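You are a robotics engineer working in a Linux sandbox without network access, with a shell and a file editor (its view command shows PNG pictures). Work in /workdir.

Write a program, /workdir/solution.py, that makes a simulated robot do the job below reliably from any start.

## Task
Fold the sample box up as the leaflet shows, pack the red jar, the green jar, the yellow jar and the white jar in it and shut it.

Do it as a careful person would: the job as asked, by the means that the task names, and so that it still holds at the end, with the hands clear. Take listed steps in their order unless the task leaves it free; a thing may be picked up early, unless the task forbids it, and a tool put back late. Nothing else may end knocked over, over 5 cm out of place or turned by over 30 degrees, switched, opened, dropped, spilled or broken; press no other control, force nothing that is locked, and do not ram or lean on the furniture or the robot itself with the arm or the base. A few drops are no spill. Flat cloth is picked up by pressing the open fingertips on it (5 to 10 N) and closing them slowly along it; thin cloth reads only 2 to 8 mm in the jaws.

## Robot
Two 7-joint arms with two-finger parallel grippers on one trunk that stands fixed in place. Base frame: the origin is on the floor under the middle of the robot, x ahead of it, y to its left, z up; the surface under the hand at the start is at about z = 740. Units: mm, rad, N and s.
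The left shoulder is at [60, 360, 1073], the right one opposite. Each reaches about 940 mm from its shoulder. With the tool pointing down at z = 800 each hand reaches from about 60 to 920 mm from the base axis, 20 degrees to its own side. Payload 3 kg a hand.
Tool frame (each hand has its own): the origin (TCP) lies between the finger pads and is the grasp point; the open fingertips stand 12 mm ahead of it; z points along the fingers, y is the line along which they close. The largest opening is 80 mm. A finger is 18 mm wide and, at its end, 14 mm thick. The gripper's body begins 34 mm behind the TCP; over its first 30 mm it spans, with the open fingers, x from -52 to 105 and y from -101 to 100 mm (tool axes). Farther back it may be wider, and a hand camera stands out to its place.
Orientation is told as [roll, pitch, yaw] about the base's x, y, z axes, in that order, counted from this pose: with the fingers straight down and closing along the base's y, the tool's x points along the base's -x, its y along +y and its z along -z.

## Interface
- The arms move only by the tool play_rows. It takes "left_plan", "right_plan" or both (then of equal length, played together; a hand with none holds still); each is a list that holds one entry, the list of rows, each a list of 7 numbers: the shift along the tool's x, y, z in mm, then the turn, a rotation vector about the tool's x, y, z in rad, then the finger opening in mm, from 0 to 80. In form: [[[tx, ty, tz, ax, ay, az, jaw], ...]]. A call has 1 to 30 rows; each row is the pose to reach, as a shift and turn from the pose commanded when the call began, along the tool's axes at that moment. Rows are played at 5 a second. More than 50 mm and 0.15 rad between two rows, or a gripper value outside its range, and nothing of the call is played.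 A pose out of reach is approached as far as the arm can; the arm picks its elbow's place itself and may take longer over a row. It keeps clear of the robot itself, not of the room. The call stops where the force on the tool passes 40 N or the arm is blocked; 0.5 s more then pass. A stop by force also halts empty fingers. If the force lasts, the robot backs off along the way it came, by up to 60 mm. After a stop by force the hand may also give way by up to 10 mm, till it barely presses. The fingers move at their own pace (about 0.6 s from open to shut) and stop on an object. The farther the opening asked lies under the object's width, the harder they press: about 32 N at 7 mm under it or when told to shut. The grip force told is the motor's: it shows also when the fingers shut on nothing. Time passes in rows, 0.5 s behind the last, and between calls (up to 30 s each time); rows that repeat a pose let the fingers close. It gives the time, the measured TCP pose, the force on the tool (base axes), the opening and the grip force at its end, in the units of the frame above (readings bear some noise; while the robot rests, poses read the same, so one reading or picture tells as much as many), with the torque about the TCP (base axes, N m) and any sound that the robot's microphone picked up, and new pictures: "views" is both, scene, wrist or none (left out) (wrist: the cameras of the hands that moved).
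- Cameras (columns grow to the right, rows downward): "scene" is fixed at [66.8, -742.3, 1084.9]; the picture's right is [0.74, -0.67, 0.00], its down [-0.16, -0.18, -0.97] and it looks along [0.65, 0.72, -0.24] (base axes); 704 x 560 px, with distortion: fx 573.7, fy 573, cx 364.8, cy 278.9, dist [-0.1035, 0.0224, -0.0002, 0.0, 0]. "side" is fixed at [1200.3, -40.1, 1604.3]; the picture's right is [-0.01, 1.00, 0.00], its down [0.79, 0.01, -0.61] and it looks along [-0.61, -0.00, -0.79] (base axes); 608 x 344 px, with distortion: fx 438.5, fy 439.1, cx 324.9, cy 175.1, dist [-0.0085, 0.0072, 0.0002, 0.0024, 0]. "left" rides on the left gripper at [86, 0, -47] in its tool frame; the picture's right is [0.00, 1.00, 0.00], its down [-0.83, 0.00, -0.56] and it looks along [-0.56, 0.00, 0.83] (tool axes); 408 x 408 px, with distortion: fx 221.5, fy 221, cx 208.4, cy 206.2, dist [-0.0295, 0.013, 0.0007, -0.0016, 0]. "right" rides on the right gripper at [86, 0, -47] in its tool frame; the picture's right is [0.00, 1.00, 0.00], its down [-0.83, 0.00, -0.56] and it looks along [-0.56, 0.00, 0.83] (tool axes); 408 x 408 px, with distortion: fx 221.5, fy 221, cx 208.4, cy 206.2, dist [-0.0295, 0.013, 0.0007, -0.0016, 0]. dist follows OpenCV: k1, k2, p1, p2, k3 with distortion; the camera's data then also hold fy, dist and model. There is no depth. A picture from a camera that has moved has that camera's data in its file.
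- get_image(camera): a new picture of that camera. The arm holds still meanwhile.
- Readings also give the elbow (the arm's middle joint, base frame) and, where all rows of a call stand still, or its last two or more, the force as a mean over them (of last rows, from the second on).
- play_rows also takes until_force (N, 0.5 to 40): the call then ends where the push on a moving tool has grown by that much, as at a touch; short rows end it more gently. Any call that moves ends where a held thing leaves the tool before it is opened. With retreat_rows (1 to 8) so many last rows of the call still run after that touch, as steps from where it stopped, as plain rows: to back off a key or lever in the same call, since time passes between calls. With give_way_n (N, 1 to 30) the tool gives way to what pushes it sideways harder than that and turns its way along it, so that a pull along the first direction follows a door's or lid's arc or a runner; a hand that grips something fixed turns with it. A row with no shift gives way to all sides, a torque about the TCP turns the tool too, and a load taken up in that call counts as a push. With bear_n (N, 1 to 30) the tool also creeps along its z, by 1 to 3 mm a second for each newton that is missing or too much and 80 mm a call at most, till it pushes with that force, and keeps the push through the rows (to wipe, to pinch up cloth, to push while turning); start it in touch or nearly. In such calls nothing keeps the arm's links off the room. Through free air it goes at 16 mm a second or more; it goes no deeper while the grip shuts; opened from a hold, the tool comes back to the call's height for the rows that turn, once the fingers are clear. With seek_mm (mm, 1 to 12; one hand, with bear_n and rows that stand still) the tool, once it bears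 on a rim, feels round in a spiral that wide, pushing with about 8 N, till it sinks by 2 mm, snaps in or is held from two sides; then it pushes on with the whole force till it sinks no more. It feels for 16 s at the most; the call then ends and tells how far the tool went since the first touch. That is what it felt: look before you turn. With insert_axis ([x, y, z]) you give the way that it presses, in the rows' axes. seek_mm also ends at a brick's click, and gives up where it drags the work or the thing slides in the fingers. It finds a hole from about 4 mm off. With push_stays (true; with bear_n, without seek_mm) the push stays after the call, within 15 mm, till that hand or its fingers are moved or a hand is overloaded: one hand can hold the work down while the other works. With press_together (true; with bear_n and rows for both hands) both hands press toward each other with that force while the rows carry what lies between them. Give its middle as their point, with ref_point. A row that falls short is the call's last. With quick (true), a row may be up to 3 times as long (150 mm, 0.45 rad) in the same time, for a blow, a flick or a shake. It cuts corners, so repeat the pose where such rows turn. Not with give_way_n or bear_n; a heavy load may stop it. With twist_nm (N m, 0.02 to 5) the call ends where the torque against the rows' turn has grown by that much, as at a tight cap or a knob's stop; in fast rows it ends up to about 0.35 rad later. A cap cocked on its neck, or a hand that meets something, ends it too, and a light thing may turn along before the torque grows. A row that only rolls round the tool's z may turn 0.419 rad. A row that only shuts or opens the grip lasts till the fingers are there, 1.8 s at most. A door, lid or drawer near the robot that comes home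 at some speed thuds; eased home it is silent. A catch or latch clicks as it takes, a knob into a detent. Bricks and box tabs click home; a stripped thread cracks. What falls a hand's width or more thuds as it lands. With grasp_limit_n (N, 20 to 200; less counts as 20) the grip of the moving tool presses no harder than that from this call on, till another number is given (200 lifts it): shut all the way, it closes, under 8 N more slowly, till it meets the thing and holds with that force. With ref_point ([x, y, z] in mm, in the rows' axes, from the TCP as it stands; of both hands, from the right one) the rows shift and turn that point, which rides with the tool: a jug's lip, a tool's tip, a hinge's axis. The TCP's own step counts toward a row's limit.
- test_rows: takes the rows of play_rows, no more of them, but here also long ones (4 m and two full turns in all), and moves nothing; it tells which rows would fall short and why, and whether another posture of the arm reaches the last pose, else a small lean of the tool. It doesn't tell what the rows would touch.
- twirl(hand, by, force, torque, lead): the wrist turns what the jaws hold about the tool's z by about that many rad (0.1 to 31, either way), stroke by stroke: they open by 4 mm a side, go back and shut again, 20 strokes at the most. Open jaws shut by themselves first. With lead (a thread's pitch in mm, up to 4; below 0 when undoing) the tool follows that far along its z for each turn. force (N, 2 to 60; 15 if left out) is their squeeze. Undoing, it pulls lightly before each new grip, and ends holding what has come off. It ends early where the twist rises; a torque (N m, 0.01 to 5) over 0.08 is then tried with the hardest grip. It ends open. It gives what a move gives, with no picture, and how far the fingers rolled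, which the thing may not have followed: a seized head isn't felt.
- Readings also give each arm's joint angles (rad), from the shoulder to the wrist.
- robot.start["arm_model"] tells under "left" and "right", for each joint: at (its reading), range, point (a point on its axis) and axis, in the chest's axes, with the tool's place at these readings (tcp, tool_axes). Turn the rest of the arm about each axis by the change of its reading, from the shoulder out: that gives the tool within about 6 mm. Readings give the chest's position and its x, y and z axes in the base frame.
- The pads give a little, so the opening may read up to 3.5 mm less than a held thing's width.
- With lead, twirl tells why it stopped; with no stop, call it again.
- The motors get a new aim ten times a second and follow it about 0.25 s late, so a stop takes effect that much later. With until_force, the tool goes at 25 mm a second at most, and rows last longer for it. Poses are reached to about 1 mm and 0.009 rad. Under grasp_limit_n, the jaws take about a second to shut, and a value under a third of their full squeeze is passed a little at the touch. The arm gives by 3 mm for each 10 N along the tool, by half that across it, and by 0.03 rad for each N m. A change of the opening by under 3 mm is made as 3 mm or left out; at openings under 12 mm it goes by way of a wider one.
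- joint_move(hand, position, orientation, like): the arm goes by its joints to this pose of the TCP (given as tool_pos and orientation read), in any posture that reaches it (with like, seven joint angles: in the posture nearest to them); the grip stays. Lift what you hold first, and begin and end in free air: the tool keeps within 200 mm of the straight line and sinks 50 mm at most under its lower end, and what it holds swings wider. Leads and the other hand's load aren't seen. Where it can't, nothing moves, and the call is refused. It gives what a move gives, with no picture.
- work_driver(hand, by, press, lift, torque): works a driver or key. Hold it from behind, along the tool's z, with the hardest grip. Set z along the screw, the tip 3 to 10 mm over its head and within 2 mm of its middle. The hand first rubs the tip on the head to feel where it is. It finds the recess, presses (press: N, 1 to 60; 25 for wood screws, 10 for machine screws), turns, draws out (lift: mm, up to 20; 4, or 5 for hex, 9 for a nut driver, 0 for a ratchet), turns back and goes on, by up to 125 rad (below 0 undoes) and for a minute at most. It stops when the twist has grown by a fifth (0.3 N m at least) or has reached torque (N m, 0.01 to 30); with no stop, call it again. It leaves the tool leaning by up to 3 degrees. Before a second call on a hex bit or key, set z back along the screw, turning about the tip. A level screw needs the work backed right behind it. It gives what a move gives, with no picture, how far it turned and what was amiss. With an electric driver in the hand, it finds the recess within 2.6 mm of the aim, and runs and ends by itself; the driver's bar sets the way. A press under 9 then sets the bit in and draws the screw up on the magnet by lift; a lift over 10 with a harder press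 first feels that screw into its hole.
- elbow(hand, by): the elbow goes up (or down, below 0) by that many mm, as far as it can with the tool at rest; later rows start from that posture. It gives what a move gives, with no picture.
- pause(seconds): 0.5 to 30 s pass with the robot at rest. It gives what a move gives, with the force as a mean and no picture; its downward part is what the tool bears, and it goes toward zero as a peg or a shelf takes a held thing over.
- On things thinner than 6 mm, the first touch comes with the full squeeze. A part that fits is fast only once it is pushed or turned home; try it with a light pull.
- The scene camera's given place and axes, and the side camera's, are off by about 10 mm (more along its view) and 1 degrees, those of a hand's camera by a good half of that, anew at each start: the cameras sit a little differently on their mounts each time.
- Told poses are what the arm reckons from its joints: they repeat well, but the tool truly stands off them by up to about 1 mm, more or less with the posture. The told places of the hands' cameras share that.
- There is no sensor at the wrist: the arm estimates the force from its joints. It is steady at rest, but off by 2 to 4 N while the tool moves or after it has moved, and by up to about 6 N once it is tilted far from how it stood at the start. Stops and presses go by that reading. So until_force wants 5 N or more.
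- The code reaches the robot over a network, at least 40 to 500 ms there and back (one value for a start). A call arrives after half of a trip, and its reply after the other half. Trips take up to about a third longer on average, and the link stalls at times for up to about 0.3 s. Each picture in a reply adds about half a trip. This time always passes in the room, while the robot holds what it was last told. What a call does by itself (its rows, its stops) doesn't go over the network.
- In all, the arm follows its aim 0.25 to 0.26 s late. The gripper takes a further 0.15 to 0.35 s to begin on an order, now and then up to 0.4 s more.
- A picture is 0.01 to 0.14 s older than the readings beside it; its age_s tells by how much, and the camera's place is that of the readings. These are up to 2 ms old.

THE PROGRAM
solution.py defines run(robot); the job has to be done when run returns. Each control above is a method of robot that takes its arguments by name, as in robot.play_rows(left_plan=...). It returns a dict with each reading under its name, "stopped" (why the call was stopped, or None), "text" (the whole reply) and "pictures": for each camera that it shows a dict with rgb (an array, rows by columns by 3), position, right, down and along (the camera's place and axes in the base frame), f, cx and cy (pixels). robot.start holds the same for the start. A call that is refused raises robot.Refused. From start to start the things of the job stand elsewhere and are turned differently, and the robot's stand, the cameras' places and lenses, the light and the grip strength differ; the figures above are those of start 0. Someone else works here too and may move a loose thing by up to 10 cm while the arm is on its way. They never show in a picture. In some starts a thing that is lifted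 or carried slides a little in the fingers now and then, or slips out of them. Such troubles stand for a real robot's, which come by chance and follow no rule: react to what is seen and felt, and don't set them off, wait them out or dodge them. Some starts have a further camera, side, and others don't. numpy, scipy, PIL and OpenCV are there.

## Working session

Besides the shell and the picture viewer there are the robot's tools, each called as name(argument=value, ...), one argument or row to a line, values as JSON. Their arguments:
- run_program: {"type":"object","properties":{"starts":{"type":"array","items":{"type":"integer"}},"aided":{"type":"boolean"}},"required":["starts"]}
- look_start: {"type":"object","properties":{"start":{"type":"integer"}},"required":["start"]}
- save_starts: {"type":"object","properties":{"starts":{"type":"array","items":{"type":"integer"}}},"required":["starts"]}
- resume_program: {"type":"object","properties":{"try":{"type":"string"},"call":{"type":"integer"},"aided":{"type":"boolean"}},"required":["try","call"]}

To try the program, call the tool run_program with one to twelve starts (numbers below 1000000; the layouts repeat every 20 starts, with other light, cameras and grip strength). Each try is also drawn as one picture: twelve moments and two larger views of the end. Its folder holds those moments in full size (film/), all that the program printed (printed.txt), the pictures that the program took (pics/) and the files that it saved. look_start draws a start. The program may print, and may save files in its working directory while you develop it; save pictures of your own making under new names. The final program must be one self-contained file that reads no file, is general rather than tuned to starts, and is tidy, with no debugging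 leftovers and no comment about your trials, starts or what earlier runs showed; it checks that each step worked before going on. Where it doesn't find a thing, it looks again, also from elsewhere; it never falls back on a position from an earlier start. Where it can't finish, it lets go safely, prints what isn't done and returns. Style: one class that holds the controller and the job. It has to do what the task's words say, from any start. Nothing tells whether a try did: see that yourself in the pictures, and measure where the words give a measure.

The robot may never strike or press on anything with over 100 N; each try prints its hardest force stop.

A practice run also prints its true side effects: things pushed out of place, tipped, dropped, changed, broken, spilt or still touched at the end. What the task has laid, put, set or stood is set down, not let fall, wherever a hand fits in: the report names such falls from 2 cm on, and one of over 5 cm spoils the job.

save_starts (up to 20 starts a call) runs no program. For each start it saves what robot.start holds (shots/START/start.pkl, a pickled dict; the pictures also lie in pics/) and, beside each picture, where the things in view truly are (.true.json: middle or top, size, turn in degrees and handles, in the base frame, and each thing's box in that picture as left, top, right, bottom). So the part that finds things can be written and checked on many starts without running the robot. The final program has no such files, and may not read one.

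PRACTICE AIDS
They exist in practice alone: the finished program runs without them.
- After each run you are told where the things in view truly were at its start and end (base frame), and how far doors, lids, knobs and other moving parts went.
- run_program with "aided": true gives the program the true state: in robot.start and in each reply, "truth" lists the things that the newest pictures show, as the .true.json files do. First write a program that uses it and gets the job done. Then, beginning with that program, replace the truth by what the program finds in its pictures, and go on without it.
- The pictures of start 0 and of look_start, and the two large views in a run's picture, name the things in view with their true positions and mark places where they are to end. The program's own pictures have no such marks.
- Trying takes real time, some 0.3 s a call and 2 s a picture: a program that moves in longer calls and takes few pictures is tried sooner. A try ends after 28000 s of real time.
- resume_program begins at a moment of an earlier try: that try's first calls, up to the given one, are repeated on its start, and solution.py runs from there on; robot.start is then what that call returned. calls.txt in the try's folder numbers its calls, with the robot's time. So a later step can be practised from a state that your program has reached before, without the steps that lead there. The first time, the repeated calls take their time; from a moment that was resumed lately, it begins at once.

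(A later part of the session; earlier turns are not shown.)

```bash
cd /workdir && cat src/c_eye.py; cat src/z_dev.py; cat dev/mk dev/x
```

```text
    # ------------------------------------------------------------------ pictures

    def photos(self, hands=HANDS):
        return [self.develop(hand, self.note(self.robot.get_image(camera=hand))['pictures'][hand]) for hand in hands]

    def develop(self, hand, picture):
        """Prepares a hand camera's picture: how much warmer than the blue table each pixel is."""
        rgb = cv2.GaussianBlur(picture['rgb'].astype(np.float32), (0, 0), 0.7)
        light = rgb.sum(axis=2) + 15
        warmth = (rgb[..., 0] - rgb[..., 2]) / light
        level = self.table_warmth.get(hand, np.percentile(warmth, 15))
        alike = warmth[np.abs(warmth - level) < 0.03]
        if alike.size > 10000:
            level = np.median(alike)
        self.table_warmth.setdefault(hand, level)
        tint = warmth - level
        greenish = (rgb[..., 1] - (rgb[..., 0] + rgb[..., 2]) / 2) / light
        lit = light > 110
        table, card = lit & (tint < 0.04) & (greenish < 0.04), lit & (tint > 0.13) & (np.abs(greenish) < 0.045)
        bright = light / (np.median(light[table | card]) if (table | card).any() else np.inf)
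        amber = (tint > 0.25) & (greenish > 0.02) & (greenish < 0.35 * tint - 0.052)      # the jars' glass
        return {'hand': hand, 'origin': vec(*picture['position']),
                'axes': np.column_stack([picture[k] for k in ('right', 'down', 'along')]),
                'focal': vec(picture['f'], picture.get('fy', picture['f'])),
                'centre': vec(picture['cx'], picture['cy']), 'dist': picture.get('dist', [0] * 5),
                'tint': tint, 'light': light, 'table': table, 'card': card, 'amber': amber,
                'red': (greenish < -0.045) & (tint > 0.13),
                'green': (greenish > 0.04) & (tint < 0.12),
                'yellow': (greenish > 0.033) & (tint > 0.2) & (bright > 0.75) & ~amber,
                'white': (np.abs(greenish) < 0.025) & (np.abs(tint - 0.085) < 0.04) & (bright > 1.08)}

    def project(self, view, points, mount=None):
        """Pixels of points in the base frame, and whether they lie ahead of the camera."""
        mount = self.mount[view['hand']] if mount is None else mount
        q = ((points - view['origin']) @ view['axes'] - mount[:3]) @ Rotation.from_rotvec(np.radians(mount[3:])).as_matrix()
        depth = np.maximum(q[..., 2], 20)
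        x, y = q[..., 0] / depth, q[..., 1] / depth
        k1, k2, p1, p2, k3 = view['dist']
        r = np.minimum(x * x + y * y, 2.2)
        g = 1 + k1 * r + k2 * r ** 2 + k3 * r ** 3
        bent = np.stack([x * g + 2 * p1 * x * y + p2 * (r + 2 * x * x), y * g + p1 * (r + 2 * y * y) + 2 * p2 * x * y], -1)
        return bent * view['focal'] + view['centre'], q[..., 2] > 20

    @staticmethod
    def sample(image, pixels):
        pixels = pixels.astype(np.float32)
        return cv2.remap(image.astype(np.float32), pixels[..., 0], pixels[..., 1], cv2.INTER_LINEAR)

    def from_above(self, view, image, height, cells=None):
        """An image of the view, laid out on the table's map as if all it shows lay at this height."""
        cells = self.cells if cells is None else cells
        pixels, ahead = self.project(view, np.dstack([cells, np.full(cells.shape[:2], TABLE + height)]))
        return self.sample(image, pixels) * ahead

    # ------------------------------------------------------------------ the box's shape

    @staticmethod
    def rims():
        """Points along each panel's outline, on both of its faces."""
        rims = {}
        for name, (_, _, _, outline) in PANELS.items():
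            corners = np.array(outline, float)
            points, ways = [], []
            for a, b in zip(corners, np.roll(corners, -1, axis=0)):
                length = np.linalg.norm(b - a)
                for f in np.linspace(0, 1, int(length / 6) + 2)[:-1]:
                    points.append(a + f * (b - a))
                    ways.append((b - a) / length * (f > 0))
            flat = np.array([points, np.add(points, ways)])
            rims[name] = np.stack([np.dstack([flat, np.full(flat.shape[:2], z)]) for z in (1.2, CARD)])
        return rims

    def shape(self, pose, angles):
        """The rim points in the base frame: panel -> array [face, point or its neighbour, number, xyz]."""
        rock = turn(X, -angles['base'])
        frames = {'base': (turn(Z, pose[2]) @ rock, self.to_base(HINGE - rock @ HINGE, pose))}
        for name, (parent, crease, outward, _) in PANELS.items():
            if parent:
                rotation, shift = frames[parent]
                angle = angles['inner' if name == 'top' else name]      # the wall's narrow top takes half of the roll
                fold, pivot = turn(np.cross(outward, Z), angle), vec(*crease, CARD / 2)
                frames[name] = (rotation @ fold, shift + rotation @ (pivot - fold @ pivot))
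        return {name: self.rim[name] @ rotation.T + shift for name, (rotation, shift) in frames.items()}

    @staticmethod
    def paint(size, polygons):
        mask = np.zeros(size, np.uint8)
        for points in polygons:
            if len(points) > 2:
                cv2.fillConvexPoly(mask, cv2.convexHull(np.round(points * 16).astype(np.int32)), 1, shift=4)
        return mask

    def silhouette(self, view, shape, scale=1):
        seen = (self.project(view, points[:, 0].reshape(-1, 3)) for points in shape.values())
        return self.paint(tuple(scale * n for n in view['tint'].shape), [scale * pixels[ahead] for pixels, ahead in seen])

    def mismatch(self, views, pose, angles):
        """Pixels of bare table under the box's silhouette, less the pixels of card under it."""
        shape = self.shape(pose, angles)
        masks = [self.silhouette(view, shape) > 0 for view in views]
        return sum(int(v['table'][m].sum()) - int(v['card'][m].sum()) for v, m in zip(views, masks))

    def edges(self, view, shape, reach):
        """Pairs the silhouette's points with the card's edge against the table, up to `reach` pixels away.

        Gives (face, number) of each paired rim point, its outward direction in the picture, how far along
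        that direction the edge lies, and the number of points that could have been paired.
        """
        mask = self.silhouette(view, shape, 2)
        pixels, ahead = self.project(view, np.concatenate(list(shape.values()), axis=2))
        way = pixels[1, 1] - pixels[1, 0]
        length = np.linalg.norm(way, axis=1)
        number = np.tile(np.flatnonzero((length > 0.1) & ahead.all(axis=(0, 1))), 2)
        normal = way[number, ::-1] * (1, -1) / length[number, None] * np.repeat([1, -1], len(number) // 2)[:, None]
        face = ((pixels[1, 0, number] - pixels[0, 0, number]) * normal).sum(axis=1) > 0
        start = pixels[face.astype(int), 0, number]

        def across(image, offsets, scale=1):
            return self.sample(image, scale * (start[:, None] + normal[:, None] * np.asarray(offsets)[:, None]))
        cover = across(mask, [-3, -1, 1, 2.5, 4], 2)
        outer = (cover[:, :2].min(axis=1) > 0.5) & (cover[:, 2:].max(axis=1) < 0.5)
        offsets = np.arange(-reach - 2.5, reach + 3, 0.5)
        warm, card, table = (across(image, offsets) for image in (view['tint'] * view['light'], view['card'], view['table']))
        open_to_view = outer & ((card + table)[:, [0, -1]].min(axis=1) > 0.5)
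        excess = warm[:, 5:-5] - (warm[:, 1:-9] + warm[:, 9:-1]) / 2
        crossing = (excess[:, :-1] > 0) & (excess[:, 1:] <= 0) & (card[:, 1:-10] > 0.5) & (table[:, 10:-1] > 0.5)
        place = offsets[5:-6] + 0.5 * excess[:, :-1] / np.maximum(excess[:, :-1] - excess[:, 1:], 1e-6)
        place = np.where(crossing, place, np.inf)
        place = place[np.arange(len(place)), np.abs(place).argmin(axis=1)]
        good = outer & np.isfinite(place)
        found = ((start * normal).sum(axis=1) + place)[good]
        return (face[good].astype(int), number[good]), normal[good], found, int((open_to_view | good).sum())

    def fit(self, views, creases=(), calibrate=False, reaches=(6, 3, 3), within=1.5):
        """Fits the box's pose, the creases' angles and, if asked, the cameras' mounts to the card's edges.

        Gives the share of the visible silhouette that then lies on an edge.
        """
        def unpack(p):
            mounts = dict(zip(HANDS, p[-12:].reshape(2, 6))) if calibrate else self.mount
            return p[:3], {**self.angles, **dict(zip(creases, p[3:]))}, mounts

        def misses(p, pairs):
            pose, angles, mounts = unpack(p)
            points = np.concatenate(list(self.shape(pose, angles).values()), axis=2)[:, 0]
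            return np.concatenate([(self.project(view, points[which], mounts[view['hand']])[0] * normal).sum(axis=1) - found
                                   for view, (which, normal, found, _) in zip(views, pairs)])
        p = np.concatenate([self.pose, [self.angles[c] for c in creases]] + [self.mount[h] for h in HANDS if calibrate])
        prior, spread = p.copy(), np.array([30, 30, 10] + [4] * len(creases) + [8, 8, 8, 1, 1, 1] * 2 * calibrate)
        leeway = np.array([np.inf] * 3 + [7] * len(creases) + [np.inf] * 12 * calibrate)
        for reach in reaches:
            shape = self.shape(self.pose, self.angles)
            pairs = [self.edges(view, shape, reach) for view in views]
            p = least_squares(lambda q: np.concatenate([misses(q, pairs), 0.3 * (q - prior) / spread]), p,
                              bounds=(prior - leeway, prior + leeway), x_scale=spread,
                              loss='cauchy', f_scale=reach / 5, max_nfev=15).x
            self.pose, self.angles, self.mount = unpack(p)
        return (np.abs(misses(p, pairs)) < within).sum() / max(sum(pair[3] for pair in pairs), 60)

    def search(self, views):
        """Finds the box anywhere on the table by sliding and turning its shadow, as a camera casts it, over the map."""
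        maps = [(self.from_above(v, v['card'], CARD) - self.from_above(v, v['table'], CARD)).astype(np.float32) for v in views]
        best = (-np.inf, None)
        for yaw in range(90, 271, 3):       # with the lid toward the right hand
            shape, score = self.shape(vec(*self.pose[:2], yaw), self.angles), 0
            for view, image in zip(views, maps):
                eye, shadows = view['origin'], []
                for points in shape.values():
                    rays = points[:, 0].reshape(-1, 3) - eye
                    spots = eye + rays * (TABLE - eye[2]) / np.minimum(rays[:, 2:], -50)
                    shadows.append((spots[:, 1::-1] - self.pose[1::-1]) / self.CELL + 100)
                shadow = self.paint((201, 201), shadows)
                kernel = 2.0 * shadow - cv2.dilate(shadow, np.ones((7, 7), np.uint8))
                score = score + cv2.filter2D(image, -1, kernel.astype(np.float32), borderType=cv2.BORDER_CONSTANT)
            cell = np.unravel_index(score.argmax(), score.shape)
            best = max(best, (score[cell], (*self.cells[cell], yaw)))
        self.pose = vec(*best[1])

    def read_creases(self, views, creases, expected):
        """Takes the angles of these creases that explain the views best; in doubt, those expected."""
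        expected, fitted = ([angles[crease] for crease in creases] for angles in (expected, self.angles))
        guesses = itertools.product(np.arange(0, 111, 5 * len(creases)), repeat=len(creases))
        best = min(itertools.chain([expected, fitted], guesses), key=lambda guess: (
            self.mismatch(views, self.pose, {**self.angles, **dict(zip(creases, guess))})
            + 4 * np.abs(np.subtract(guess, expected)).sum()))
        self.angles = {**self.angles, **dict(zip(creases, best))}

    def read_ear(self, name, view):
        """A folded ear has only card behind it: takes the angle at which its cut edges lie on the most contrast."""
        contrast = cv2.GaussianBlur(np.minimum(np.hypot(*np.gradient(np.log(view['light']))), 0.05), (0, 0), 1)
        cut = np.abs(self.rim[name][0, 0, :, 1]) > 85

        def score(angle):
            points = self.shape(self.pose, {**self.angles, name: angle})[name][:, 0, cut]
            return self.sample(contrast, self.project(view, points)[0]).mean()
        self.angles[name] = max(range(33, 121, 3), key=score)

    def check_unmoved(self, *hands):
        shape = self.shape(self.pose, self.angles)
        for view in self.photos(hands):
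            under = cv2.erode(self.silhouette(view, shape), np.ones((11, 11), np.uint8)) > 0
            if view['table'][under].sum() > 0.03 * under.sum() + 300:
                raise RuntimeError('the box has been moved')

    # ------------------------------------------------------------------ the table and the jars

    @staticmethod
    def stand_out(image, grain):
        """For each cell of a map: by how much a disc of a jar's size there exceeds the ring around it."""
        radius = np.linalg.norm(np.mgrid[-24:25:grain, -24:25:grain], axis=0)
        disc, ring = radius < JAR_RADIUS - 0.5, (radius > JAR_RADIUS + 0.5) & (radius < 24.5)
        return cv2.filter2D(image.astype(np.float32), -1, disc / disc.sum() - ring / ring.sum())

    def patches(self, view, mask):
        """Places where the mask shows something of a jar's size, with table or card around it."""
        close = np.linalg.norm(self.cells - view['origin'][:2], axis=2) < 1.5 * (view['origin'][2] - TABLE)
        rough = self.stand_out(self.from_above(view, mask, JAR_HEIGHT), self.CELL) * close
        ground = self.from_above(view, view['table'] | view['card'], JAR_HEIGHT)
        for _ in range(6):
            if rough.max() < 0.25:
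                return
            middle = self.cells[np.unravel_index(rough.argmax(), rough.shape)]
            distance = np.linalg.norm(self.cells - middle, axis=2)
            rough[distance < 16] = 0
            if ground[(distance > 26) & (distance < 45)].mean() > 0.35:
                yield middle

    def find_jar(self, name, view):
        """How well the most lid-like patch of the jar's colour stands out, and its place."""
        radius = np.linalg.norm(AROUND, axis=2)
        best = (0, None)
        for middle in self.patches(view, view[name]):
            shade = self.from_above(view, view[name] * view['light'], JAR_HEIGHT, middle + AROUND)
            alike = np.exp(-((shade / max(np.percentile(shade[radius < 17], 65), 1) - 1) / 0.22) ** 2)
            fine = self.stand_out(alike, 1) * (radius < 20)
            if fine.max() > best[0]:
                best = (fine.max(), middle + AROUND[fine >= fine.max() - 0.01].mean(axis=0))
        return best

    def jar_outline(self, eye, place, axis):
        """Where around a place the eye sees a jar's cap and label, and where its amber foot, if it lies along `axis`."""
        side = X if axis[2] else np.cross(Z, axis)
        ring = JAR_RADIUS * np.array([turn(axis, a) @ side for a in range(0, 360, 20)])
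        centre = vec(*place, TABLE + (JAR_HEIGHT / 2 if axis[2] else JAR_RADIUS))
        parts = []
        for start, end in ((-7, 15), (-15, -7)):
            rays = np.vstack([centre + ring + along * axis for along in (start, end)]) - eye
            spots = (eye + rays * (TABLE + JAR_HEIGHT - eye[2]) / rays[:, 2:])[:, :2] - place - AROUND[0, 0]
            parts.append(self.paint(AROUND.shape[:2], [spots[:, ::-1]]) > 0)
        top, foot = parts
        return (top, foot & ~top) if (eye - centre) @ axis > -7 else (top & ~foot, foot)

    def read_jar(self, name, view):
        """Finds a jar however it lies: how well it fits, its place, and the way from its foot to its cap."""
        def total(image, zone):
            return cv2.filter2D(image, -1, zone.astype(np.float32), borderType=cv2.BORDER_CONSTANT)
        best = (0, None, None)
        for middle in self.patches(view, view[name] | view['amber']):
            if any(np.linalg.norm(middle - place) < 30 for other, place in self.jars.items() if other != name):
                continue
            colour, amber = (self.from_above(view, view[key], JAR_HEIGHT, middle + AROUND).astype(np.float32)
                             for key in (name, 'amber'))
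            for axis in [Z, -Z] + [turn(Z, a) @ X for a in range(0, 360, 6)]:
                top, foot = self.jar_outline(view['origin'], middle, axis)
                whole = top | foot
                border = (cv2.dilate(whole.astype(np.uint8), np.ones((9, 9), np.uint8)) > 0) & ~whole
                match = (total(colour, top) + total(amber, foot)) / whole.sum() - total(colour + amber, border) / border.sum()
                if match.max() > best[0]:
                    best = (match.max(), middle + AROUND[match >= match.max() - 0.005].mean(axis=0), axis)
        return best

    def map_table(self, views):
        """Notes where these views show bare table and where they show jars."""
        for view in views:
            close = np.linalg.norm(self.cells - view['origin'][:2], axis=2) < 2 * (view['origin'][2] - TABLE)
            self.bare |= close & (self.from_above(view, view['table'], 0) > 0.6)
        edge, _ = self.free_table()
        for name in JARS:
            match, place = max((self.find_jar(name, view) for view in views), key=lambda found: found[0])
            clear = match > (0.7 if name == 'white' else 0.55)      # the floor and the leaflet are white, too
            if clear and place[0] > edge and np.linalg.norm(place - self.jars.get(name, place)) < 130:
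                self.jars[name] = place
                self.covered |= np.linalg.norm(self.cells - place, axis=2) < 45

    def sight(self, name, view):
        """Takes from a view where a jar is and whether it has fallen over; tells whether the view shows it."""
        self.map_table([view])
        (match, place), axis = self.find_jar(name, view), Z
        if match < 0.78:
            match, place, axis = self.read_jar(name, view)
        self.jars.pop(name, None)
        if match > 0.5:
            self.jars[name], self.axis[name] = place, axis
        return name in self.jars

    def free_table(self):
        """The table's front edge, and for each y of the map how far out the table is free."""
        shape = self.shape(self.pose, dict.fromkeys(PANELS, 0.0))
        outlines = [(points[0, 0, :, 1::-1] - self.cells[0, 0, ::-1]) / self.CELL for points in shape.values()]
        self.covered |= self.paint(self.bare.shape, outlines) > 0
        bare = cv2.morphologyEx(self.bare.astype(np.uint8), cv2.MORPH_OPEN, np.ones((3, 3), np.uint8))
        _, patches, sizes, _ = cv2.connectedComponentsWithStats(bare)
        top = np.isin(patches, 1 + np.flatnonzero(sizes[1:, cv2.CC_STAT_HEIGHT] * self.CELL > 200))
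        xs, ys = self.cells[:, 0, 0], self.cells[0, :, 1]
        edge = np.percentile(xs[top.argmax(axis=0)][(np.abs(ys) < 450) & top.any(axis=0)], 35)
        known = cv2.morphologyEx(bare | self.covered, cv2.MORPH_CLOSE, np.ones((9, 9), np.uint8))
        blocked = (known == 0) & (xs[:, None] > edge + 220)
        blocked[-1] = True
        return edge, xs[blocked.argmax(axis=0)]

    # ------------------------------------------------------------------ looking

    def look_down(self, places, height=420):
        """Pictures straight down from over these places (hand -> x, y)."""
        tool = turn(Y, 34) @ NEUTRAL
        self.rise(200)
        self.move({hand: (vec(*place, TABLE + height) - tool @ CAMERA, tool, 80) for hand, place in places.items()}, rest=1)
        return self.photos(places)

    def perch(self, swivel=0):
        """Takes the hands over the box's two ends, from where their cameras face each other, and takes pictures."""
        height, lid_end = (250, 200) if self.lid_lifted else (140, 245)
        self.rise(height)
        for hand, y, tool in (('left', -150, FRONT), ('right', 245, BACK)):
            if self.aim[hand][1][2, 2] > -0.6 or abs(self.reading[hand + '_joint angles'][2]) > 1.3:
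                self.rise(280)
                with contextlib.suppress(self.robot.Refused):
                    self.take_posture(hand, self.at((0, y, 280), tool))
        square = np.clip(180 - self.pose[2], -45, 45) if swivel else 0
        ways = {'left': self.at((0.7 * swivel, -130, height), turn(Z, square + swivel) @ FRONT, jaw=80),
                'right': self.at((0.7 * swivel, lid_end, height), turn(Z, square - swivel) @ BACK, jaw=80)}
        self.move(ways, rest=1)
        for hand in HANDS:
            if abs(self.reading[hand + '_joint angles'][2]) > 0.45:
                self.note(self.robot.elbow(hand=hand, by=250))
        return self.photos()

    def find_box(self):
        """Looks for the box from high above, from one place after another till its outline fits."""
        last_seen = self.pose
        for x, y in ((540, -200), (470, -330), (620, -100)):
            views = self.look_down({'left': (x + 20, y + 460), 'right': (x, y)})
            for _ in range(2):
                self.search(views)
            if self.fit(views, reaches=(12, 7, 4), within=5) > 0.5:
                return views
            self.pose = last_seen
        raise RuntimeError('the box is not to be seen')

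    def survey(self):
        """Finds the flat blank, uses it to calibrate the hand cameras, and maps the table."""
        views = self.find_box()
        for swivel in (150, 80, 0):
            views += self.perch(swivel)
        if self.fit(views, calibrate=True, reaches=(16, 10, 6, 3, 3)) < 0.75:
            self.mount = {hand: np.zeros(6) for hand in HANDS}
            raise RuntimeError('the pictures of the blank do not agree')
        self.map_table(views)
        self.views = views[-2:]
        self.fit(self.views)

    def sagging(self):
        """The angles that change by themselves once the lid is lifted. The empty box may then rest on its back wall."""
        if self.angles['back'] > 20 and not any(map(self.is_packed, JARS)):
            states = [{**self.angles, 'base': tilt} for tilt in (0, self.angles['back'])]
            self.angles = min(states, key=partial(self.mismatch, self.views, self.pose))
        return ['back', 'lid'] * self.lid_lifted + ['base'] * self.rocked()

    def look(self, *groups):
        """Measures the box's pose and the angles in each group of creases anew; those of a lifted lid always."""
        for lost in (False, True, True):
            if lost:
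                self.map_table(self.find_box())
            self.views = self.perch()
            pose, expected, sagging = self.pose, dict(self.angles), self.sagging()
            for reaches in ((14, 6), (6, 3)):
                for group in filter(None, (sagging[:2], *groups)):
                    self.read_creases(self.views, group, expected)
                self.fit(self.views, sagging, reaches=reaches)
            if self.fit(self.views, sum(groups, sagging)) > 0.6:
                self.map_table(self.views)
                return
            self.pose, self.angles = pose, expected
        raise RuntimeError('the box does not look as it should')



# ---- development only
import pickle, traceback
SHORT = {'left side':'far side','right side':'near side','left front ear':'far front ear','right front ear':'near front ear','left back ear':'far back ear','right back ear':'near back ear','front wall':'front','inner wall':'inner','back wall':'back','lid':'lid','left lid wing':'far wing','right lid wing':'near wing','lid flap':'flap'}
def ab(n): return ''.join(w[0] for w in n.split()) if ' ' in n else n[:3]
def fm(v,n=1): return '('+','.join(f'{x+0:.{n}f}' for x in v)+')'
class Spy:
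    def __init__(s, robot, dev): s.r=robot; s.dev=dev; s.start=robot.start; s.Refused=robot.Refused; s.n=0
    def __getattr__(s, k):
        def f(**kw):
            s.n+=1; r=getattr(s.r,k)(**kw); d=s.dev
            for t in r.get('truth') or []: d.T[t['name']]=t; d.Tn[t['name']]=s.n
            st=r.get('stopped')
            who='<'.join(f.name for f in traceback.extract_stack()[-2:-7:-1] if f.name not in('move','go','<lambda>','run'))
            open('trace.txt','a').write(f"{s.n} {r.get('t')} {k} {who} "+' '.join(f"{h[0].upper()}{fm(d.to_box(np.array(r[h+'_tool_pos'])))}F{fm(np.array(r[h+'_wrist_force'])@turn(Z,d.pose[2]),0)}w{r[h+'_gripper_width']:.0f}q{r[h+'_joint angles'][2]:.1f}" for h in HANDS if h+'_tool_pos' in r)+f" {(st or '')[:90]} {r.get('heard') or ''}\n")
            if 'left_joint angles' in r: open('joints.txt','a').write(f"{s.n} "+' '.join(str(x) for h in HANDS for x in r[h+'_joint angles'])+'\n')
            for l in str(r.get('text')).splitlines():
                if l and not re.match(r'(t:|left_|right_|chest|stops so|stopped|heard|(left|right) joints allow|(left|right) hand out of reach|truth|picture)',l) and k!='get_image': d.log('  NOTE',who,l[:150])
            if st and 'changed' not in st: d.log('  stop',who,st[:100])
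            tx=str(r.get('text'))
            if 'out of reach' in tx and k!='elbow': d.log('  TEXT',who,[l.replace('out of reach, approached as far as the arm can','')[:120] for l in tx.splitlines() if 'out of reach' in l])
            if r.get('heard'): d.log('  heard',r['heard'])
            return r
        return f
class Dev(BoxPacker):
    def __init__(s, robot):
        s.T={}; s.Tn={}; s.q=None; s.jm={}; super().__init__(Spy(robot,s))
    def log(s,*a): open('log.txt','a').write(f"[{s.robot.n} {s.reading.get('t',0):.0f}s] "+' '.join(map(str,a))+'\n')
    def fit(s,*a,**k): s.q=super().fit(*a,**k); return s.q
    def find_jar(s,n,v):
        r=super().find_jar(n,v); s.jm[n]=r[0]; return r
    def sight(s,n,v):
        r=super().sight(n,v); t=s.T.get(n+' jar')
        s.log('  there',n,round(v['origin'][2]-787),r,'%.2f'%s.jm[n],fm(s.jars[n]-t['centre'][:2]) if t and n in s.jars else '',fm(s.axis[n]) if s.axis[n][2]<1 else ''); return r
    def stand_up(s,n): s.log('  STAND',n,fm(s.jars[n],0),fm(s.axis[n])); super().stand_up(n)
    def report(s,tag,creases=()):
        o=f'{tag} q{s.q:.2f} {fm(s.pose,0)}'; b=s.T.get('sample box')
        if b: o+=f" err{fm((s.pose[:2]-b['centre'][:2])@turn(Z,s.pose[2])[:2,:2])}y{(s.pose[2]-b['yaw']+180)%360-180:.1f}"+(f" tilt{b['tilt']}" if b['tilt'] else '')
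        for k,v in SHORT.items():
            t=s.T.get('sample box '+k,{}).get('now')
            if v in creases or (t is not None and s.Tn['sample box '+k]>=s.robot.n-1 and abs(t-s.angles[v])>7): o+=f" {ab(v)}={s.angles[v]:.0f}"+(f"/{t:.0f}" if t is not None else '')
        s.log(o)
        pickle.dump({k:getattr(s,k) for k in KEEP},open(f'state_{s.robot.n:03d}.pkl','wb'))
    def jarlog(s):
        s.log('  jars',*[f"{n[0]}{fm(p-s.T[n+' jar']['centre'][:2],0) if n+' jar' in s.T else fm(p,0)}" for n,p in s.jars.items()])
    def survey(s):
        try: super().survey()
        finally:
            s.report('survey'); e,d=s.free_table(); s.log('  mount',*[fm(m) for m in s.mount.values()],'edge',e,'depth',fm(d[40:230:20],0)); s.jarlog()
    def look(s,*g,**k):
        try: super().look(*g,**k)
        finally: s.report('look',[c for x in g for c in x]+['back','lid']*s.lid_lifted); s.rocked() and s.log('  ROCKED',round(s.angles['base']))
    def read_ear(s,n,v):
        super().read_ear(n,v); s.report('look',[n])
    def push_front(s,*a,**k):
        s.log('  edge',fm(s.front_edge()[1:]+(-76.5,1.5),0),fm([s.angles['front'],s.angles['inner']],0),'q%.2f'%(s.q or 0)); super().push_front(*a,**k)
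    def drag(s,t): s.log('  drag',fm(t,0)); super().drag(t)
    def slide(s,t): s.log('  slide',fm(t,0)); super().slide(t)
    def set_down(s,p,*a,**k): s.log('  set',s.carried,fm(p,0)); super().set_down(p,*a,**k)
    def let_go(s):
        import sys; s.log('  TROUBLE',sys.exc_info()[1]); super().let_go()
    def steps(s):
        for what,act,m,done in list(super().steps())[FIRST:LAST]:
            def a(what=what,act=act,n=itertools.count()): s.log('==',what,next(n) or ''); act()
            yield what,a,m,done
KEEP=('clicks','mount','table_warmth','bare','covered','pose','angles','jars','axis','lid_lifted')
FIRST,LAST,STATE=0,99,None
def run(robot):
    d=Dev(robot)
    if STATE:
        import base64,zlib
        for k,v in pickle.loads(zlib.decompress(base64.b64decode(STATE))).items(): setattr(d,k,v)
    d.run(); d.log('end')
#!/bin/bash
# mk [final] | mk FIRST LAST [state.pkl]
cd /workdir; cat src/a_head.py src/b_arm.py src/c_eye.py src/d_job.py > solution.py
[ "$1" = final ] && exit
cat src/z_dev.py >> solution.py
[ -n "$1" ] && echo "FIRST,LAST=$1,$2" >> solution.py
[ -n "$3" ] && python3 -c "
import base64,zlib,sys; print('STATE=%r'%base64.b64encode(zlib.compress(open('$3','rb').read())))" >> solution.py
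python3 -c "import ast;ast.parse(open('solution.py').read())"
#!/bin/bash
# x state.pkl < experiment body (function body using s)
cd /workdir; dev/mk 0 0 $1
{ cat <<'F'
def tr(s,tag,*names,cam='scene'):
    s.robot.get_image(camera=cam); r=s.reading
    s.log(tag,*[f"{ab(n)}={s.T.get('sample box '+n,{}).get('now')}" for n in names],*[f"{h[0].upper()}{fm(s.to_box(s.measured(h)[0]))}F{fm(np.array(r[h+'_wrist_force'])@turn(Z,s.pose[2]),0)}w{r[h+'_gripper_width']:.1f}" for h in HANDS])
def experiment(s):
F
sed 's/^/    /'; echo "Dev.run=experiment"; } >> solution.py
python3 -c "import ast;ast.parse(open('solution.py').read())"
```

```bash
cd /workdir && for k in 41 42 43 44 45 46; do echo "--- $k"; grep -n -A40 '== raise the back wall $' runs/087_start$k/log.txt | head -34 | cut -c1-170; done
```

```text
--- 41
37:[263 466s] == raise the back wall 
38-[263 466s]   drag (510,-125,180)
39-[273 483s] look q0.97 (510,-124,180) err(-1.0,-1.3)y0.1
40-[292 518s] look q0.91 (511,-123,180) err(-1.6,-1.7)y0.1 fla=20/20
41-[313 564s] look q0.98 (511,-122,180) err(-0.9,-2.0)y0.3 bac=32/32 lid=6/6 fla=18/19
42-[313 564s] == fold the wings and the flap in 
43-[372 696s] look q0.99 (512,-124,180) err(-0.3,-1.0)y-0.0 bac=29/28 lid=3/4 fw=89/90 nw=92/92 fla=73/74
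44-[372 696s] == pack the red jar 
45-[375 701s]   there red 133 True 0.91 (0.0,1.0) 
46-[380 711s]   set red (544,-150)
47-[391 736s] look q0.99 (512,-124,180) err(-0.3,-1.0)y-0.1 bac=29/28 lid=3/4
48-[393 739s]   there red 200 True 0.93 (2.0,-0.5) 
49-[393 739s] == pack the green jar 
50-[396 744s]   there green 134 True 0.90 (-0.5,1.0) 
51-[401 754s]   set green (480,-150)
52-[412 781s] look q0.99 (512,-124,180) err(-0.5,-1.0)y-0.0 bac=29/28 lid=3/4
53-[414 784s]   there red 200 True 0.93 (1.5,0.0) 
54-[414 784s]   there green 200 True 0.96 (1.0,0.0) 
55-[414 784s] == pack the yellow jar 
56-[417 790s]   there yellow 133 True 0.92 (-0.5,1.0) 
57-[422 800s]   set yellow (544,-102)
58-[433 826s] look q0.99 (512,-124,180) err(-0.3,-1.1)y-0.0 bac=29/28 lid=3/4
59-[435 830s]   there red 200 True 0.94 (1.5,-0.5) 
60-[435 830s]   there green 200 True 0.97 (1.0,0.0) 
61-[435 830s]   there yellow 200 True 0.95 (1.0,-0.5) 
62-[435 830s] == pack the white jar 
63-[438 835s]   there white 133 True 0.96 (1.0,1.0) 
64-[443 845s]   set white (480,-102)
65-[454 870s] look q0.99 (512,-124,180) err(-0.5,-1.0)y-0.1 bac=29/28 lid=3/4
66-[456 874s]   there red 200 True 0.95 (2.0,-0.5) 
67-[456 874s]   there green 200 True 0.96 (0.0,0.0) 
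68-[456 874s]   there yellow 200 True 0.95 (1.0,-0.5) 
69-[456 874s]   there white 200 True 0.97 (1.0,0.0) 
70-[456 874s] == shut the lid 
--- 42
53:[337 628s] == raise the back wall 
54-[337 628s]   drag (406,-68,180)
55-[348 649s] look q0.95 (406,-68,179) err(-1.1,0.2)y-0.6
56-[368 690s] look q0.93 (406,-67,179) err(-1.4,0.4)y-0.7 fla=20/20
57-[381 723s]   TEXT play<raise_back_wall<a ['right hand : row 26 (row 26: the arm would meet the other arm; short by 3.0 mm and 0.017 rad)']
58-[382 730s]   TEXT play<raise_back_wall<a ['right hand : row 1 (row 1: the arm would meet the other arm; short by 13.0 mm and 0.035 rad)']
59-[383 730s]   TEXT play<raise_back_wall<a ['right hand : row 1 (row 1: the arm would meet the other arm; short by 22.0 mm and 0.052 rad)']
60-[384 731s]   TEXT play<raise_back_wall<a ['right hand : row 1 (row 1: the arm would meet the other arm; short by 31.0 mm and 0.07 rad)']
61-[385 732s]   TEXT play<raise_back_wall<a ['right hand : row 1 (row 1: the arm would meet the other arm; short by 40.0 mm and 0.105 rad)']
62-[386 733s]   TEXT play<raise_back_wall<a ['right hand : row 1 (row 1: the arm would meet the other arm; short by 49.0 mm and 0.122 rad)']
63-[387 734s]   TROUBLE row 1 steps farther than a row can; nothing moved
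64-[389 736s]   TEXT play<let_go<let_go ['right hand : row 1 (row 1: the arm would meet the other arm; short by 7.0 mm and 0.0 rad)']
65-[390 738s]   TEXT play<let_go<let_go ['right hand : row 1 (row 1: the arm would meet the other arm; short by 16.0 mm and 0.017 rad)']
66-[391 738s]   TEXT play<let_go<let_go ['right hand : row 1 (row 1: the arm would meet the other arm; short by 25.0 mm and 0.017 rad)']
67-[392 739s]   TEXT play<let_go<let_go ['right hand : row 1 (row 1: the arm would meet the other arm; short by 34.0 mm and 0.017 rad)']
68-[393 740s]   TEXT play<let_go<let_go ['right hand : row 1 (row 1: the arm would meet the other arm; short by 43.0 mm and 0.017 rad)']
69-[407 764s] look q0.86 (413,81,178) err(0.2,0.4)y0.0 bac=33/31 lid=-1/5 fla=18/6
70-[407 764s] == fold the wings and the flap in 
71-[407 764s]   drag (406,-55,180)
72-[418 788s] look q0.86 (406,-56,180) err(-0.9,-0.0)y-0.4 bac=34/32 lid=-1/5 fla=18/6
73-[443 849s]   TEXT play<crease<fold_edges ['right hand : row 6 (row 6: joint 4 at its end (1 is at the shoulder); short by 21.0 mm and 0.0 rad)']
74-[444 852s]   TROUBLE row 1 steps farther than a row can; nothing moved
75-[452 864s] look q0.97 (408,-54,179) err(-0.3,-10.7)y-0.4 tilt30 bac=30/30 lid=2/2 fw=92/92 nw=11/0 fla=11/6
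76-[452 864s]   ROCKED 30
77-[452 864s] == fold the wings and the flap in 1
78-[452 864s]   drag (406,-55,180)
79-[463 891s] look q1.00 (405,-57,180) err(-0.2,0.0)y-0.5 bac=33/31 lid=1/4 nw=11/0
80-[470 905s]   TEXT play<bend<crease ['right hand : row 4 (row 4: joint 4 at its end (1 is at the shoulder); short by 16.0 mm and 0.017 rad)']
81-[471 908s]   TROUBLE row 1 steps farther than a row can; nothing moved
82-[479 922s] look q0.99 (405,-57,179) err(-0.4,-0.1)y-1.0 bac=28/28 lid=3/3 fw=91/92 nw=8/0 fla=7/6
83-[479 922s] == fold the wings and the flap in 2
84-[486 937s]   TEXT play<crease<fold_edges ['right hand : row 4 (row 4: joint 4 at its end (1 is at the shoulder); short by 11.0 mm and 0.017 rad)']
85-[487 939s]   TEXT play<crease<fold_edges ['right hand : row 1 (row 1: joint 4 at its end (1 is at the shoulder); short by 46.0 mm and 0.07 rad)']
86-[488 940s]   TROUBLE row 1 steps farther than a row can; nothing moved
--- 43
47:[321 528s] == raise the back wall 
48-[321 528s]   drag (450,-86,180)
49-[331 545s] look q0.89 (451,-85,181) err(-0.1,-1.2)y0.6
50-[351 584s] look q0.88 (452,-85,181) err(0.1,-1.2)y-0.3 fla=19/19
51-[361 602s]   TROUBLE the flap's edge was not felt
52-[367 610s] look q0.88 (452,-83,181) err(-0.2,-0.6)y-0.2 fla=21/20
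53-[367 610s] == raise the back wall 1
54-[377 629s]   TROUBLE the flap's edge was not felt
55-[384 638s] look q0.88 (452,-82,181) err(-0.1,-1.2)y-0.3 fla=20/20
56-[384 638s] == raise the back wall 2
57-[406 689s] look q0.97 (453,-82,181) err(-0.5,-1.3)y-0.0 bac=30/32 lid=6/5 fla=17/18
58-[406 689s] == fold the wings and the flap in 
59-[465 823s] look q0.98 (453,-83,181) err(-0.3,-1.2)y-0.0 bac=26/28 lid=4/2 fw=89/90 nw=88/92 fla=65/73
60-[465 823s] == pack the red jar 
61-[468 829s]   there red 135 True 0.94 (-1.0,1.0) 
62-[473 839s]   set red (486,-108)
63-[485 865s] look q0.97 (453,-83,181) err(-0.2,-1.4)y0.0 bac=26/28 lid=3/2 fla=65/73
64-[487 868s]   there red 202 True 0.93 (0.5,0.0) 
65-[487 868s] == pack the green jar 
66-[490 874s]   there green 135 True 0.91 (-0.5,1.0) 
67-[495 883s]   set green (422,-109)
68-[507 910s] look q0.99 (453,-83,181) err(-0.4,-1.3)y0.0 bac=26/28 lid=3/2 fla=65/73
69-[509 914s]   there red 202 True 0.94 (0.0,0.0) 
70-[509 914s]   there green 202 True 0.96 (-1.0,0.0) 
71-[509 914s] == pack the yellow jar 
72-[512 919s]   there yellow 136 True 0.95 (-1.0,1.0) 
73-[517 928s]   set yellow (485,-60)
74-[529 954s] look q0.97 (453,-83,181) err(-0.5,-1.3)y0.0 bac=27/28 lid=3/2 fla=65/73
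75-[531 957s]   there red 201 True 0.96 (-0.5,1.0) 
76-[531 957s]   there green 201 True 0.96 (-1.0,1.5) 
77-[531 957s]   there yellow 201 True 0.98 (-1.0,2.0) 
78-[531 957s] == pack the white jar 
79-[534 963s]   there white 135 True 0.98 (-1.0,2.0) 
80-[539 973s]   set white (421,-61)
--- 44
42:[278 568s] == raise the back wall 
43-[278 568s]   drag (474,-130,180)
44-[288 588s] look q0.91 (475,-130,180) err(-1.0,-0.4)y0.1
45-[307 630s] look q0.96 (475,-130,180) err(-0.2,0.5)y0.0 fla=18/19
46-[317 653s]   TROUBLE the flap's edge was not felt
47-[323 662s] look q0.95 (475,-127,180) err(-0.5,0.1)y0.3 fla=20/20
48-[323 662s] == raise the back wall 1
49-[334 687s]   TROUBLE the flap's edge was not felt
50-[340 696s] look q0.94 (476,-124,180) err(-0.5,0.3)y0.3 fla=19/20
51-[340 696s] == raise the back wall 2
52-[351 721s]   TROUBLE the flap's edge was not felt
53-[357 730s] look q0.94 (476,-122,180) err(0.0,-0.2)y0.4 fla=19/20
54-[357 730s] == raise the back wall 3
55-[381 786s] look q0.97 (477,-121,180) err(-0.8,-0.8)y0.5 bac=33/35 lid=5/3 fla=18/20
56-[381 786s] == fold the wings and the flap in 
57-[441 942s] look q0.97 (478,-122,180) err(-1.4,-12.5)y0.4 tilt32 bac=30/32 lid=4/1 fw=90/91 nw=92/94 fla=72/76
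58-[441 942s]   ROCKED 32
59-[441 942s] == set the box on its floor 
60-[441 942s]   drag (520,-117,180)
61-[453 973s] look q0.95 (520,-116,180) err(-0.1,-0.8)y0.2 bac=32/32 lid=1/2
62-[453 973s] == pack the red jar 
63-[456 981s]   there red 135 True 0.93 (-0.5,0.0) 
64-[461 993s]   set red (552,-142)
65-[473 1023s] look q0.95 (520,-116,180) err(-0.1,-1.1)y0.2 bac=31/32 lid=3/2
66-[475 1027s]   there red 201 True 0.92 (0.0,-0.5) 
67-[475 1027s] == pack the green jar 
68-[478 1034s]   there green 134 True 0.94 (0.0,0.0) 
69-[483 1046s]   set green (488,-142)
70-[495 1076s] look q0.94 (520,-116,180) err(-0.1,-0.9)y0.1 bac=32/32 lid=2/2
71-[497 1080s]   there red 201 True 0.94 (0.0,-0.5) 
72-[497 1080s]   there green 201 True 0.96 (-1.0,0.0) 
73-[497 1080s] == pack the yellow jar 
74-[500 1087s]   there yellow 134 True 0.94 (-0.7,0.7) 
75-[505 1099s]   set yellow (552,-94)
--- 45
38:[263 554s] == raise the back wall 
39-[263 554s]   drag (474,-151,180)
40-[273 574s] look q0.74 (473,-149,180) err(-0.5,-1.6)y-0.3
41-[292 615s] look q0.74 (474,-152,180) err(-0.1,1.4)y-0.2 fla=17/20
42-[301 636s]   TROUBLE the flap's edge was not felt
43-[307 645s] look q0.79 (474,-148,180) err(-0.0,-1.8)y-0.2 fla=6/21
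44-[307 645s] == raise the back wall 1
45-[327 689s] look q0.78 (475,-149,180) err(0.4,-1.3)y-0.2 fla=21/30
46-[336 709s]   TROUBLE the flap's edge was not felt
47-[343 719s] look q0.74 (474,-147,180) err(-0.5,-2.5)y-0.2 fla=20/30
48-[343 719s] == raise the back wall 2
49-[352 741s]   TROUBLE the flap's edge was not felt
50-[359 751s] look q0.79 (475,-146,180) err(-0.1,-1.3)y0.1 fla=22/30
51-[359 751s] == raise the back wall 3
52-[368 772s]   TROUBLE the flap's edge was not felt
53-[375 782s] look q0.75 (476,-143,180) err(0.3,-1.5)y0.0 fla=21/30
54-[375 782s] == raise the back wall 4
55-[384 802s]   TROUBLE the flap's edge was not felt
56-[391 812s] look q0.78 (476,-142,180) err(0.0,-1.1)y-0.8 fla=21/30
57-[391 812s] end
--- 46
33:[247 476s] == raise the back wall 
34-[247 476s]   drag (520,-117,180)
35-[257 494s] look q0.97 (521,-116,180) err(0.3,-1.3)y0.4
36-[276 532s] look q0.95 (521,-117,180) err(-0.1,-0.4)y0.5 fla=23/20
37-[286 553s]   TROUBLE the flap's edge was not felt
38-[292 561s] look q0.96 (522,-115,181) err(0.2,-1.1)y0.5 fla=23/21
39-[292 561s] == raise the back wall 1
40-[302 581s]   TROUBLE the flap's edge was not felt
41-[308 590s] look q0.96 (522,-114,181) err(0.1,-0.8)y0.5 fla=23/21
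42-[308 590s] == raise the back wall 2
43-[317 609s]   TROUBLE the flap's edge was not felt
44-[323 617s] look q0.97 (522,-113,181) err(-0.5,-0.3)y0.6 fla=23/21
45-[323 617s] == raise the back wall 3
46-[333 638s]   TROUBLE the flap's edge was not felt
47-[339 646s] look q0.96 (522,-111,181) err(-0.3,-0.9)y-0.2 fla=24/21
48-[339 646s] == raise the back wall 4
49-[349 667s]   TROUBLE the flap's edge was not felt
50-[356 677s] look q0.96 (523,-109,181) err(0.2,-0.9)y-0.2 fla=24/21
51-[356 677s] end
```

```bash
cd /workdir && grep -n -A28 'def fold_wing\|def fold_edges\|def fold_lid' dev/src_078/d_job.py | head -70; grep -n -A26 'def steps' dev/src_078/d_job.py; cat /tmp/p.py; cat dev/S dev/G
```

```text
348:    def fold_wing(self, side, sign):
349-        self.make_room(*[(236, 205, 305)] * (sign < 0))
350-        self.hold_lid()
351-        self.crease('right', side + ' wing', (sign * 82, 243), 45.5, lean(0, 20) @ BACK, 158, 32)
352-
353-    def fold_flap(self):
354-        self.make_room()
355-        self.hold_lid()
356-        self.go('right', self.at((0, 335, 120), lean(0, 10) @ BACK, jaw=0))
357-        self.crease('right', 'flap', (0, 272.5), 44.5, lean(0, 20) @ BACK, 122, 33, lifting_tool=NEAR)
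358-
359-    # ------------------------------------------------------------------ the jars
360-
361-    def is_packed(self, name):
362-        """Whether a jar stands in the box, clear of where the wings and the flap come down."""
363-        if name not in self.jars or not self.rolled() or self.axis[name][2] < 1:
364-            return False
365-        x, y, _ = self.to_box(vec(*self.jars[name], TABLE))
366-        return abs(x) < 57 and -42 < y < 56
367-
368-    def gap(self, place, name):
369-        """How far a place is from the middle of the nearest other jar."""
370-        return min([np.linalg.norm(place - other) for key, other in self.jars.items() if key != name] + [np.inf])
371-
372-    def free_spots(self, near):
373-        """Spots on the table, on the left hand's side, in order of their distance from a place."""
374-        edge, _ = self.free_table()
375-        table = cv2.blur((self.bare | self.covered).astype(np.float32), (21, 21)) > 0.9
376-        x, y = self.cells[..., 0], self.cells[..., 1]
626:    def steps(self):
627-        """Each step: what it is for, what does it, what measures the outcome, and whether it is done."""
628-        def measuring(*groups, **options):
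629-            return partial(self.look, *groups, **options)
630-
631-        def above(angle, crease):
632-            return lambda: self.angles[crease] > angle
633-        yield 'find the blank', self.survey, lambda: None, lambda: bool(self.views)
634-        sides = (('near', 1, 'left'), ('far', -1, 'right'))      # with the hand whose arm keeps clear of the other there
635-        for side, sign, hand in sides:
636-            yield (f'lift the {side} side', partial(self.start_side, side, sign, hand),
637-                   measuring([side + ' side']), above(23, side + ' side'))
638-        for side, sign, hand in reversed(sides):
639-            yield (f'stand the {side} side up', partial(self.stand_side, side, sign, hand),
640-                   measuring([side + ' side']), above(70, side + ' side'))
641-        for (side, sign, _), (end, hand) in itertools.product(sides, (('back', 'right'), ('front', 'left'))):
642-            ear = f'{side} {end} ear'
643-            yield (f'fold the {ear} in', partial(self.fold_ear, ear, sign, hand),
644-                   partial(self.look_at_ear, ear, hand), above(70, ear))
645-        yield 'roll the front wall over the ears', self.roll_front, self.look_at_wall, self.rolled
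646-        yield 'lock the tabs', self.lock_tabs, self.look_at_wall, lambda: self.clicks >= 2
647-        for side, sign in (('far', -1), ('near', 1)):
648-            yield (f'fold the {side} wing', partial(self.fold_wing, side, sign),
649-                   measuring([side + ' wing']), above(87, side + ' wing'))
650-        yield 'fold the flap', self.fold_flap, measuring(['flap']), above(60, 'flap')
651-        for count, name in enumerate(JARS, 1):
652-            yield f'pack the {name} jar', self.pack, self.check_packed, partial(self.all_packed, JARS[:count])
import re
def sub(f,a,b,n=1):
    s=open('src/'+f).read(); assert s.count(a)>=1,(f,a); assert n!=1 or s.count(a)==1,(f,a,s.count(a)); open('src/'+f,'w').write(s.replace(a,b))
def between(f,a,b,new):
    s=open('src/'+f).read(); i=s.index(a); j=s.index(b,i); open('src/'+f,'w').write(s[:i]+new+s[j:])
#!/usr/bin/env python3
import sys,glob,os,re
runs=sorted(os.listdir('/workdir/runs')); n=sys.argv[1] if len(sys.argv)>1 else runs[-1].split('_')[0]
for d in [r for r in runs if r.startswith(n+'_')]:
    if len(sys.argv)>2 and not any(d.endswith('start'+a) for a in sys.argv[2:]): continue
    out=[]; qs=[]; errs=[]
    for l in open(f'/workdir/runs/{d}/log.txt'):
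        m=re.match(r'\[(\d+) (\d+)s\] (.*)',l.rstrip())
        if not m: continue
        c,t,x=m.groups(); x=x.strip()
        if x.startswith('=='):
            if re.search(r'\d$',x): out.append(f'\n  [{c}] AGAIN {x[3:]}:')
            continue
        if x.startswith(('look','survey')):
            q=float(re.search(r'q([\d.]+)',x).group(1)); qs.append(q); e=re.search(r'err\(([-\d.]+),([-\d.]+)\)y([-\d.]+)(.*)',x)
            if e:
                errs.append([float(v) for v in e.groups()[:3]]); rest=e.group(4).strip()
            else: rest=x.split(')',1)[1].strip()
            if x.startswith('survey'): out.append(x.split(' err')[0][7:])
            rest=' '.join(w for w in rest.split() if not re.fullmatch(r'\w+=-?\d+/-?\d+',w) or abs(eval(w.split('=')[1].replace('/','-')))>3 or w[:3] in('bac','lid'))
            if rest: out.append(rest+';')
        elif x.startswith('mount'): out.append('edge'+x.split('edge')[1].split('depth')[0][:4])
        elif x.startswith('jars'): 
            if len(qs)==1 or re.search(r'[(,]-?(\d\d|[6-9])',x): out.append(x)
        elif x.startswith('there'):
            w=x.split(); e=max(map(abs,eval(w[5]))) if len(w)>5 else 0
            if w[3]!='True' or float(w[4])<0.78 or e>2.5: out.append('{'+x[6:]+'}')
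        elif x.startswith('edge'): out.append('E'+x[5:])
        elif x.startswith('slide'): out.append('>'+x[6:])
        elif x.startswith('set'): out.append(x.split()[1])
        elif x.startswith('heard'): out.append('*'+x[6:]+'*')
        elif 'held thing' in x and ('close_wall' in x or 'seat_tabs' in x): pass
        elif x=='end': out.append(f'END {c} {t}s')
        else: out.append(f'\n  [{c}] {x[:110]}\n   ')
    import numpy as np
    E=np.array(errs or [[0,0,0]])
    print(f'## {d} qmin {min(qs or [0])} err {np.median(E,0).round(1)} max {np.abs(E).max(0)}\n   ',' '.join(out))
    p=open(f'/workdir/runs/{d}/printed.txt').read()
    if 'Traceback' in p: print(p[p.index('Traceback'):][-700:])
#!/usr/bin/env python3
# G run [limit]: smallest arm-arm gaps by step
import sys,os,re,glob; sys.path.insert(0,'/workdir/dev')
from arm import *
lim=float(sys.argv[2]) if len(sys.argv)>2 else 60
for d in sorted(glob.glob(f'/workdir/runs/{sys.argv[1]}_*')):
    steps=[(int(m.group(1)),m.group(2)) for l in open(d+'/log.txt') if (m:=re.match(r'\[(\d+) \d+s\] == (.*?)\s*$',l))]
    best={}
    for r in np.loadtxt(d+'/joints.txt'):
        g=gap(panda('left',r[1:8]),panda('right',r[8:15])); st=[n for c,n in steps if c<r[0]][-1]
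        if g[0]<best.get(st,(lim,))[0]: best[st]=(g[0],g[1],g[2],int(r[0]),r[3],r[10])
    print(d.split('/')[-1],'; '.join('%s %.0f(%d,%d)@%d q%.1f/%.1f'%(k.replace('the ',''),*v) for k,v in best.items()))
```

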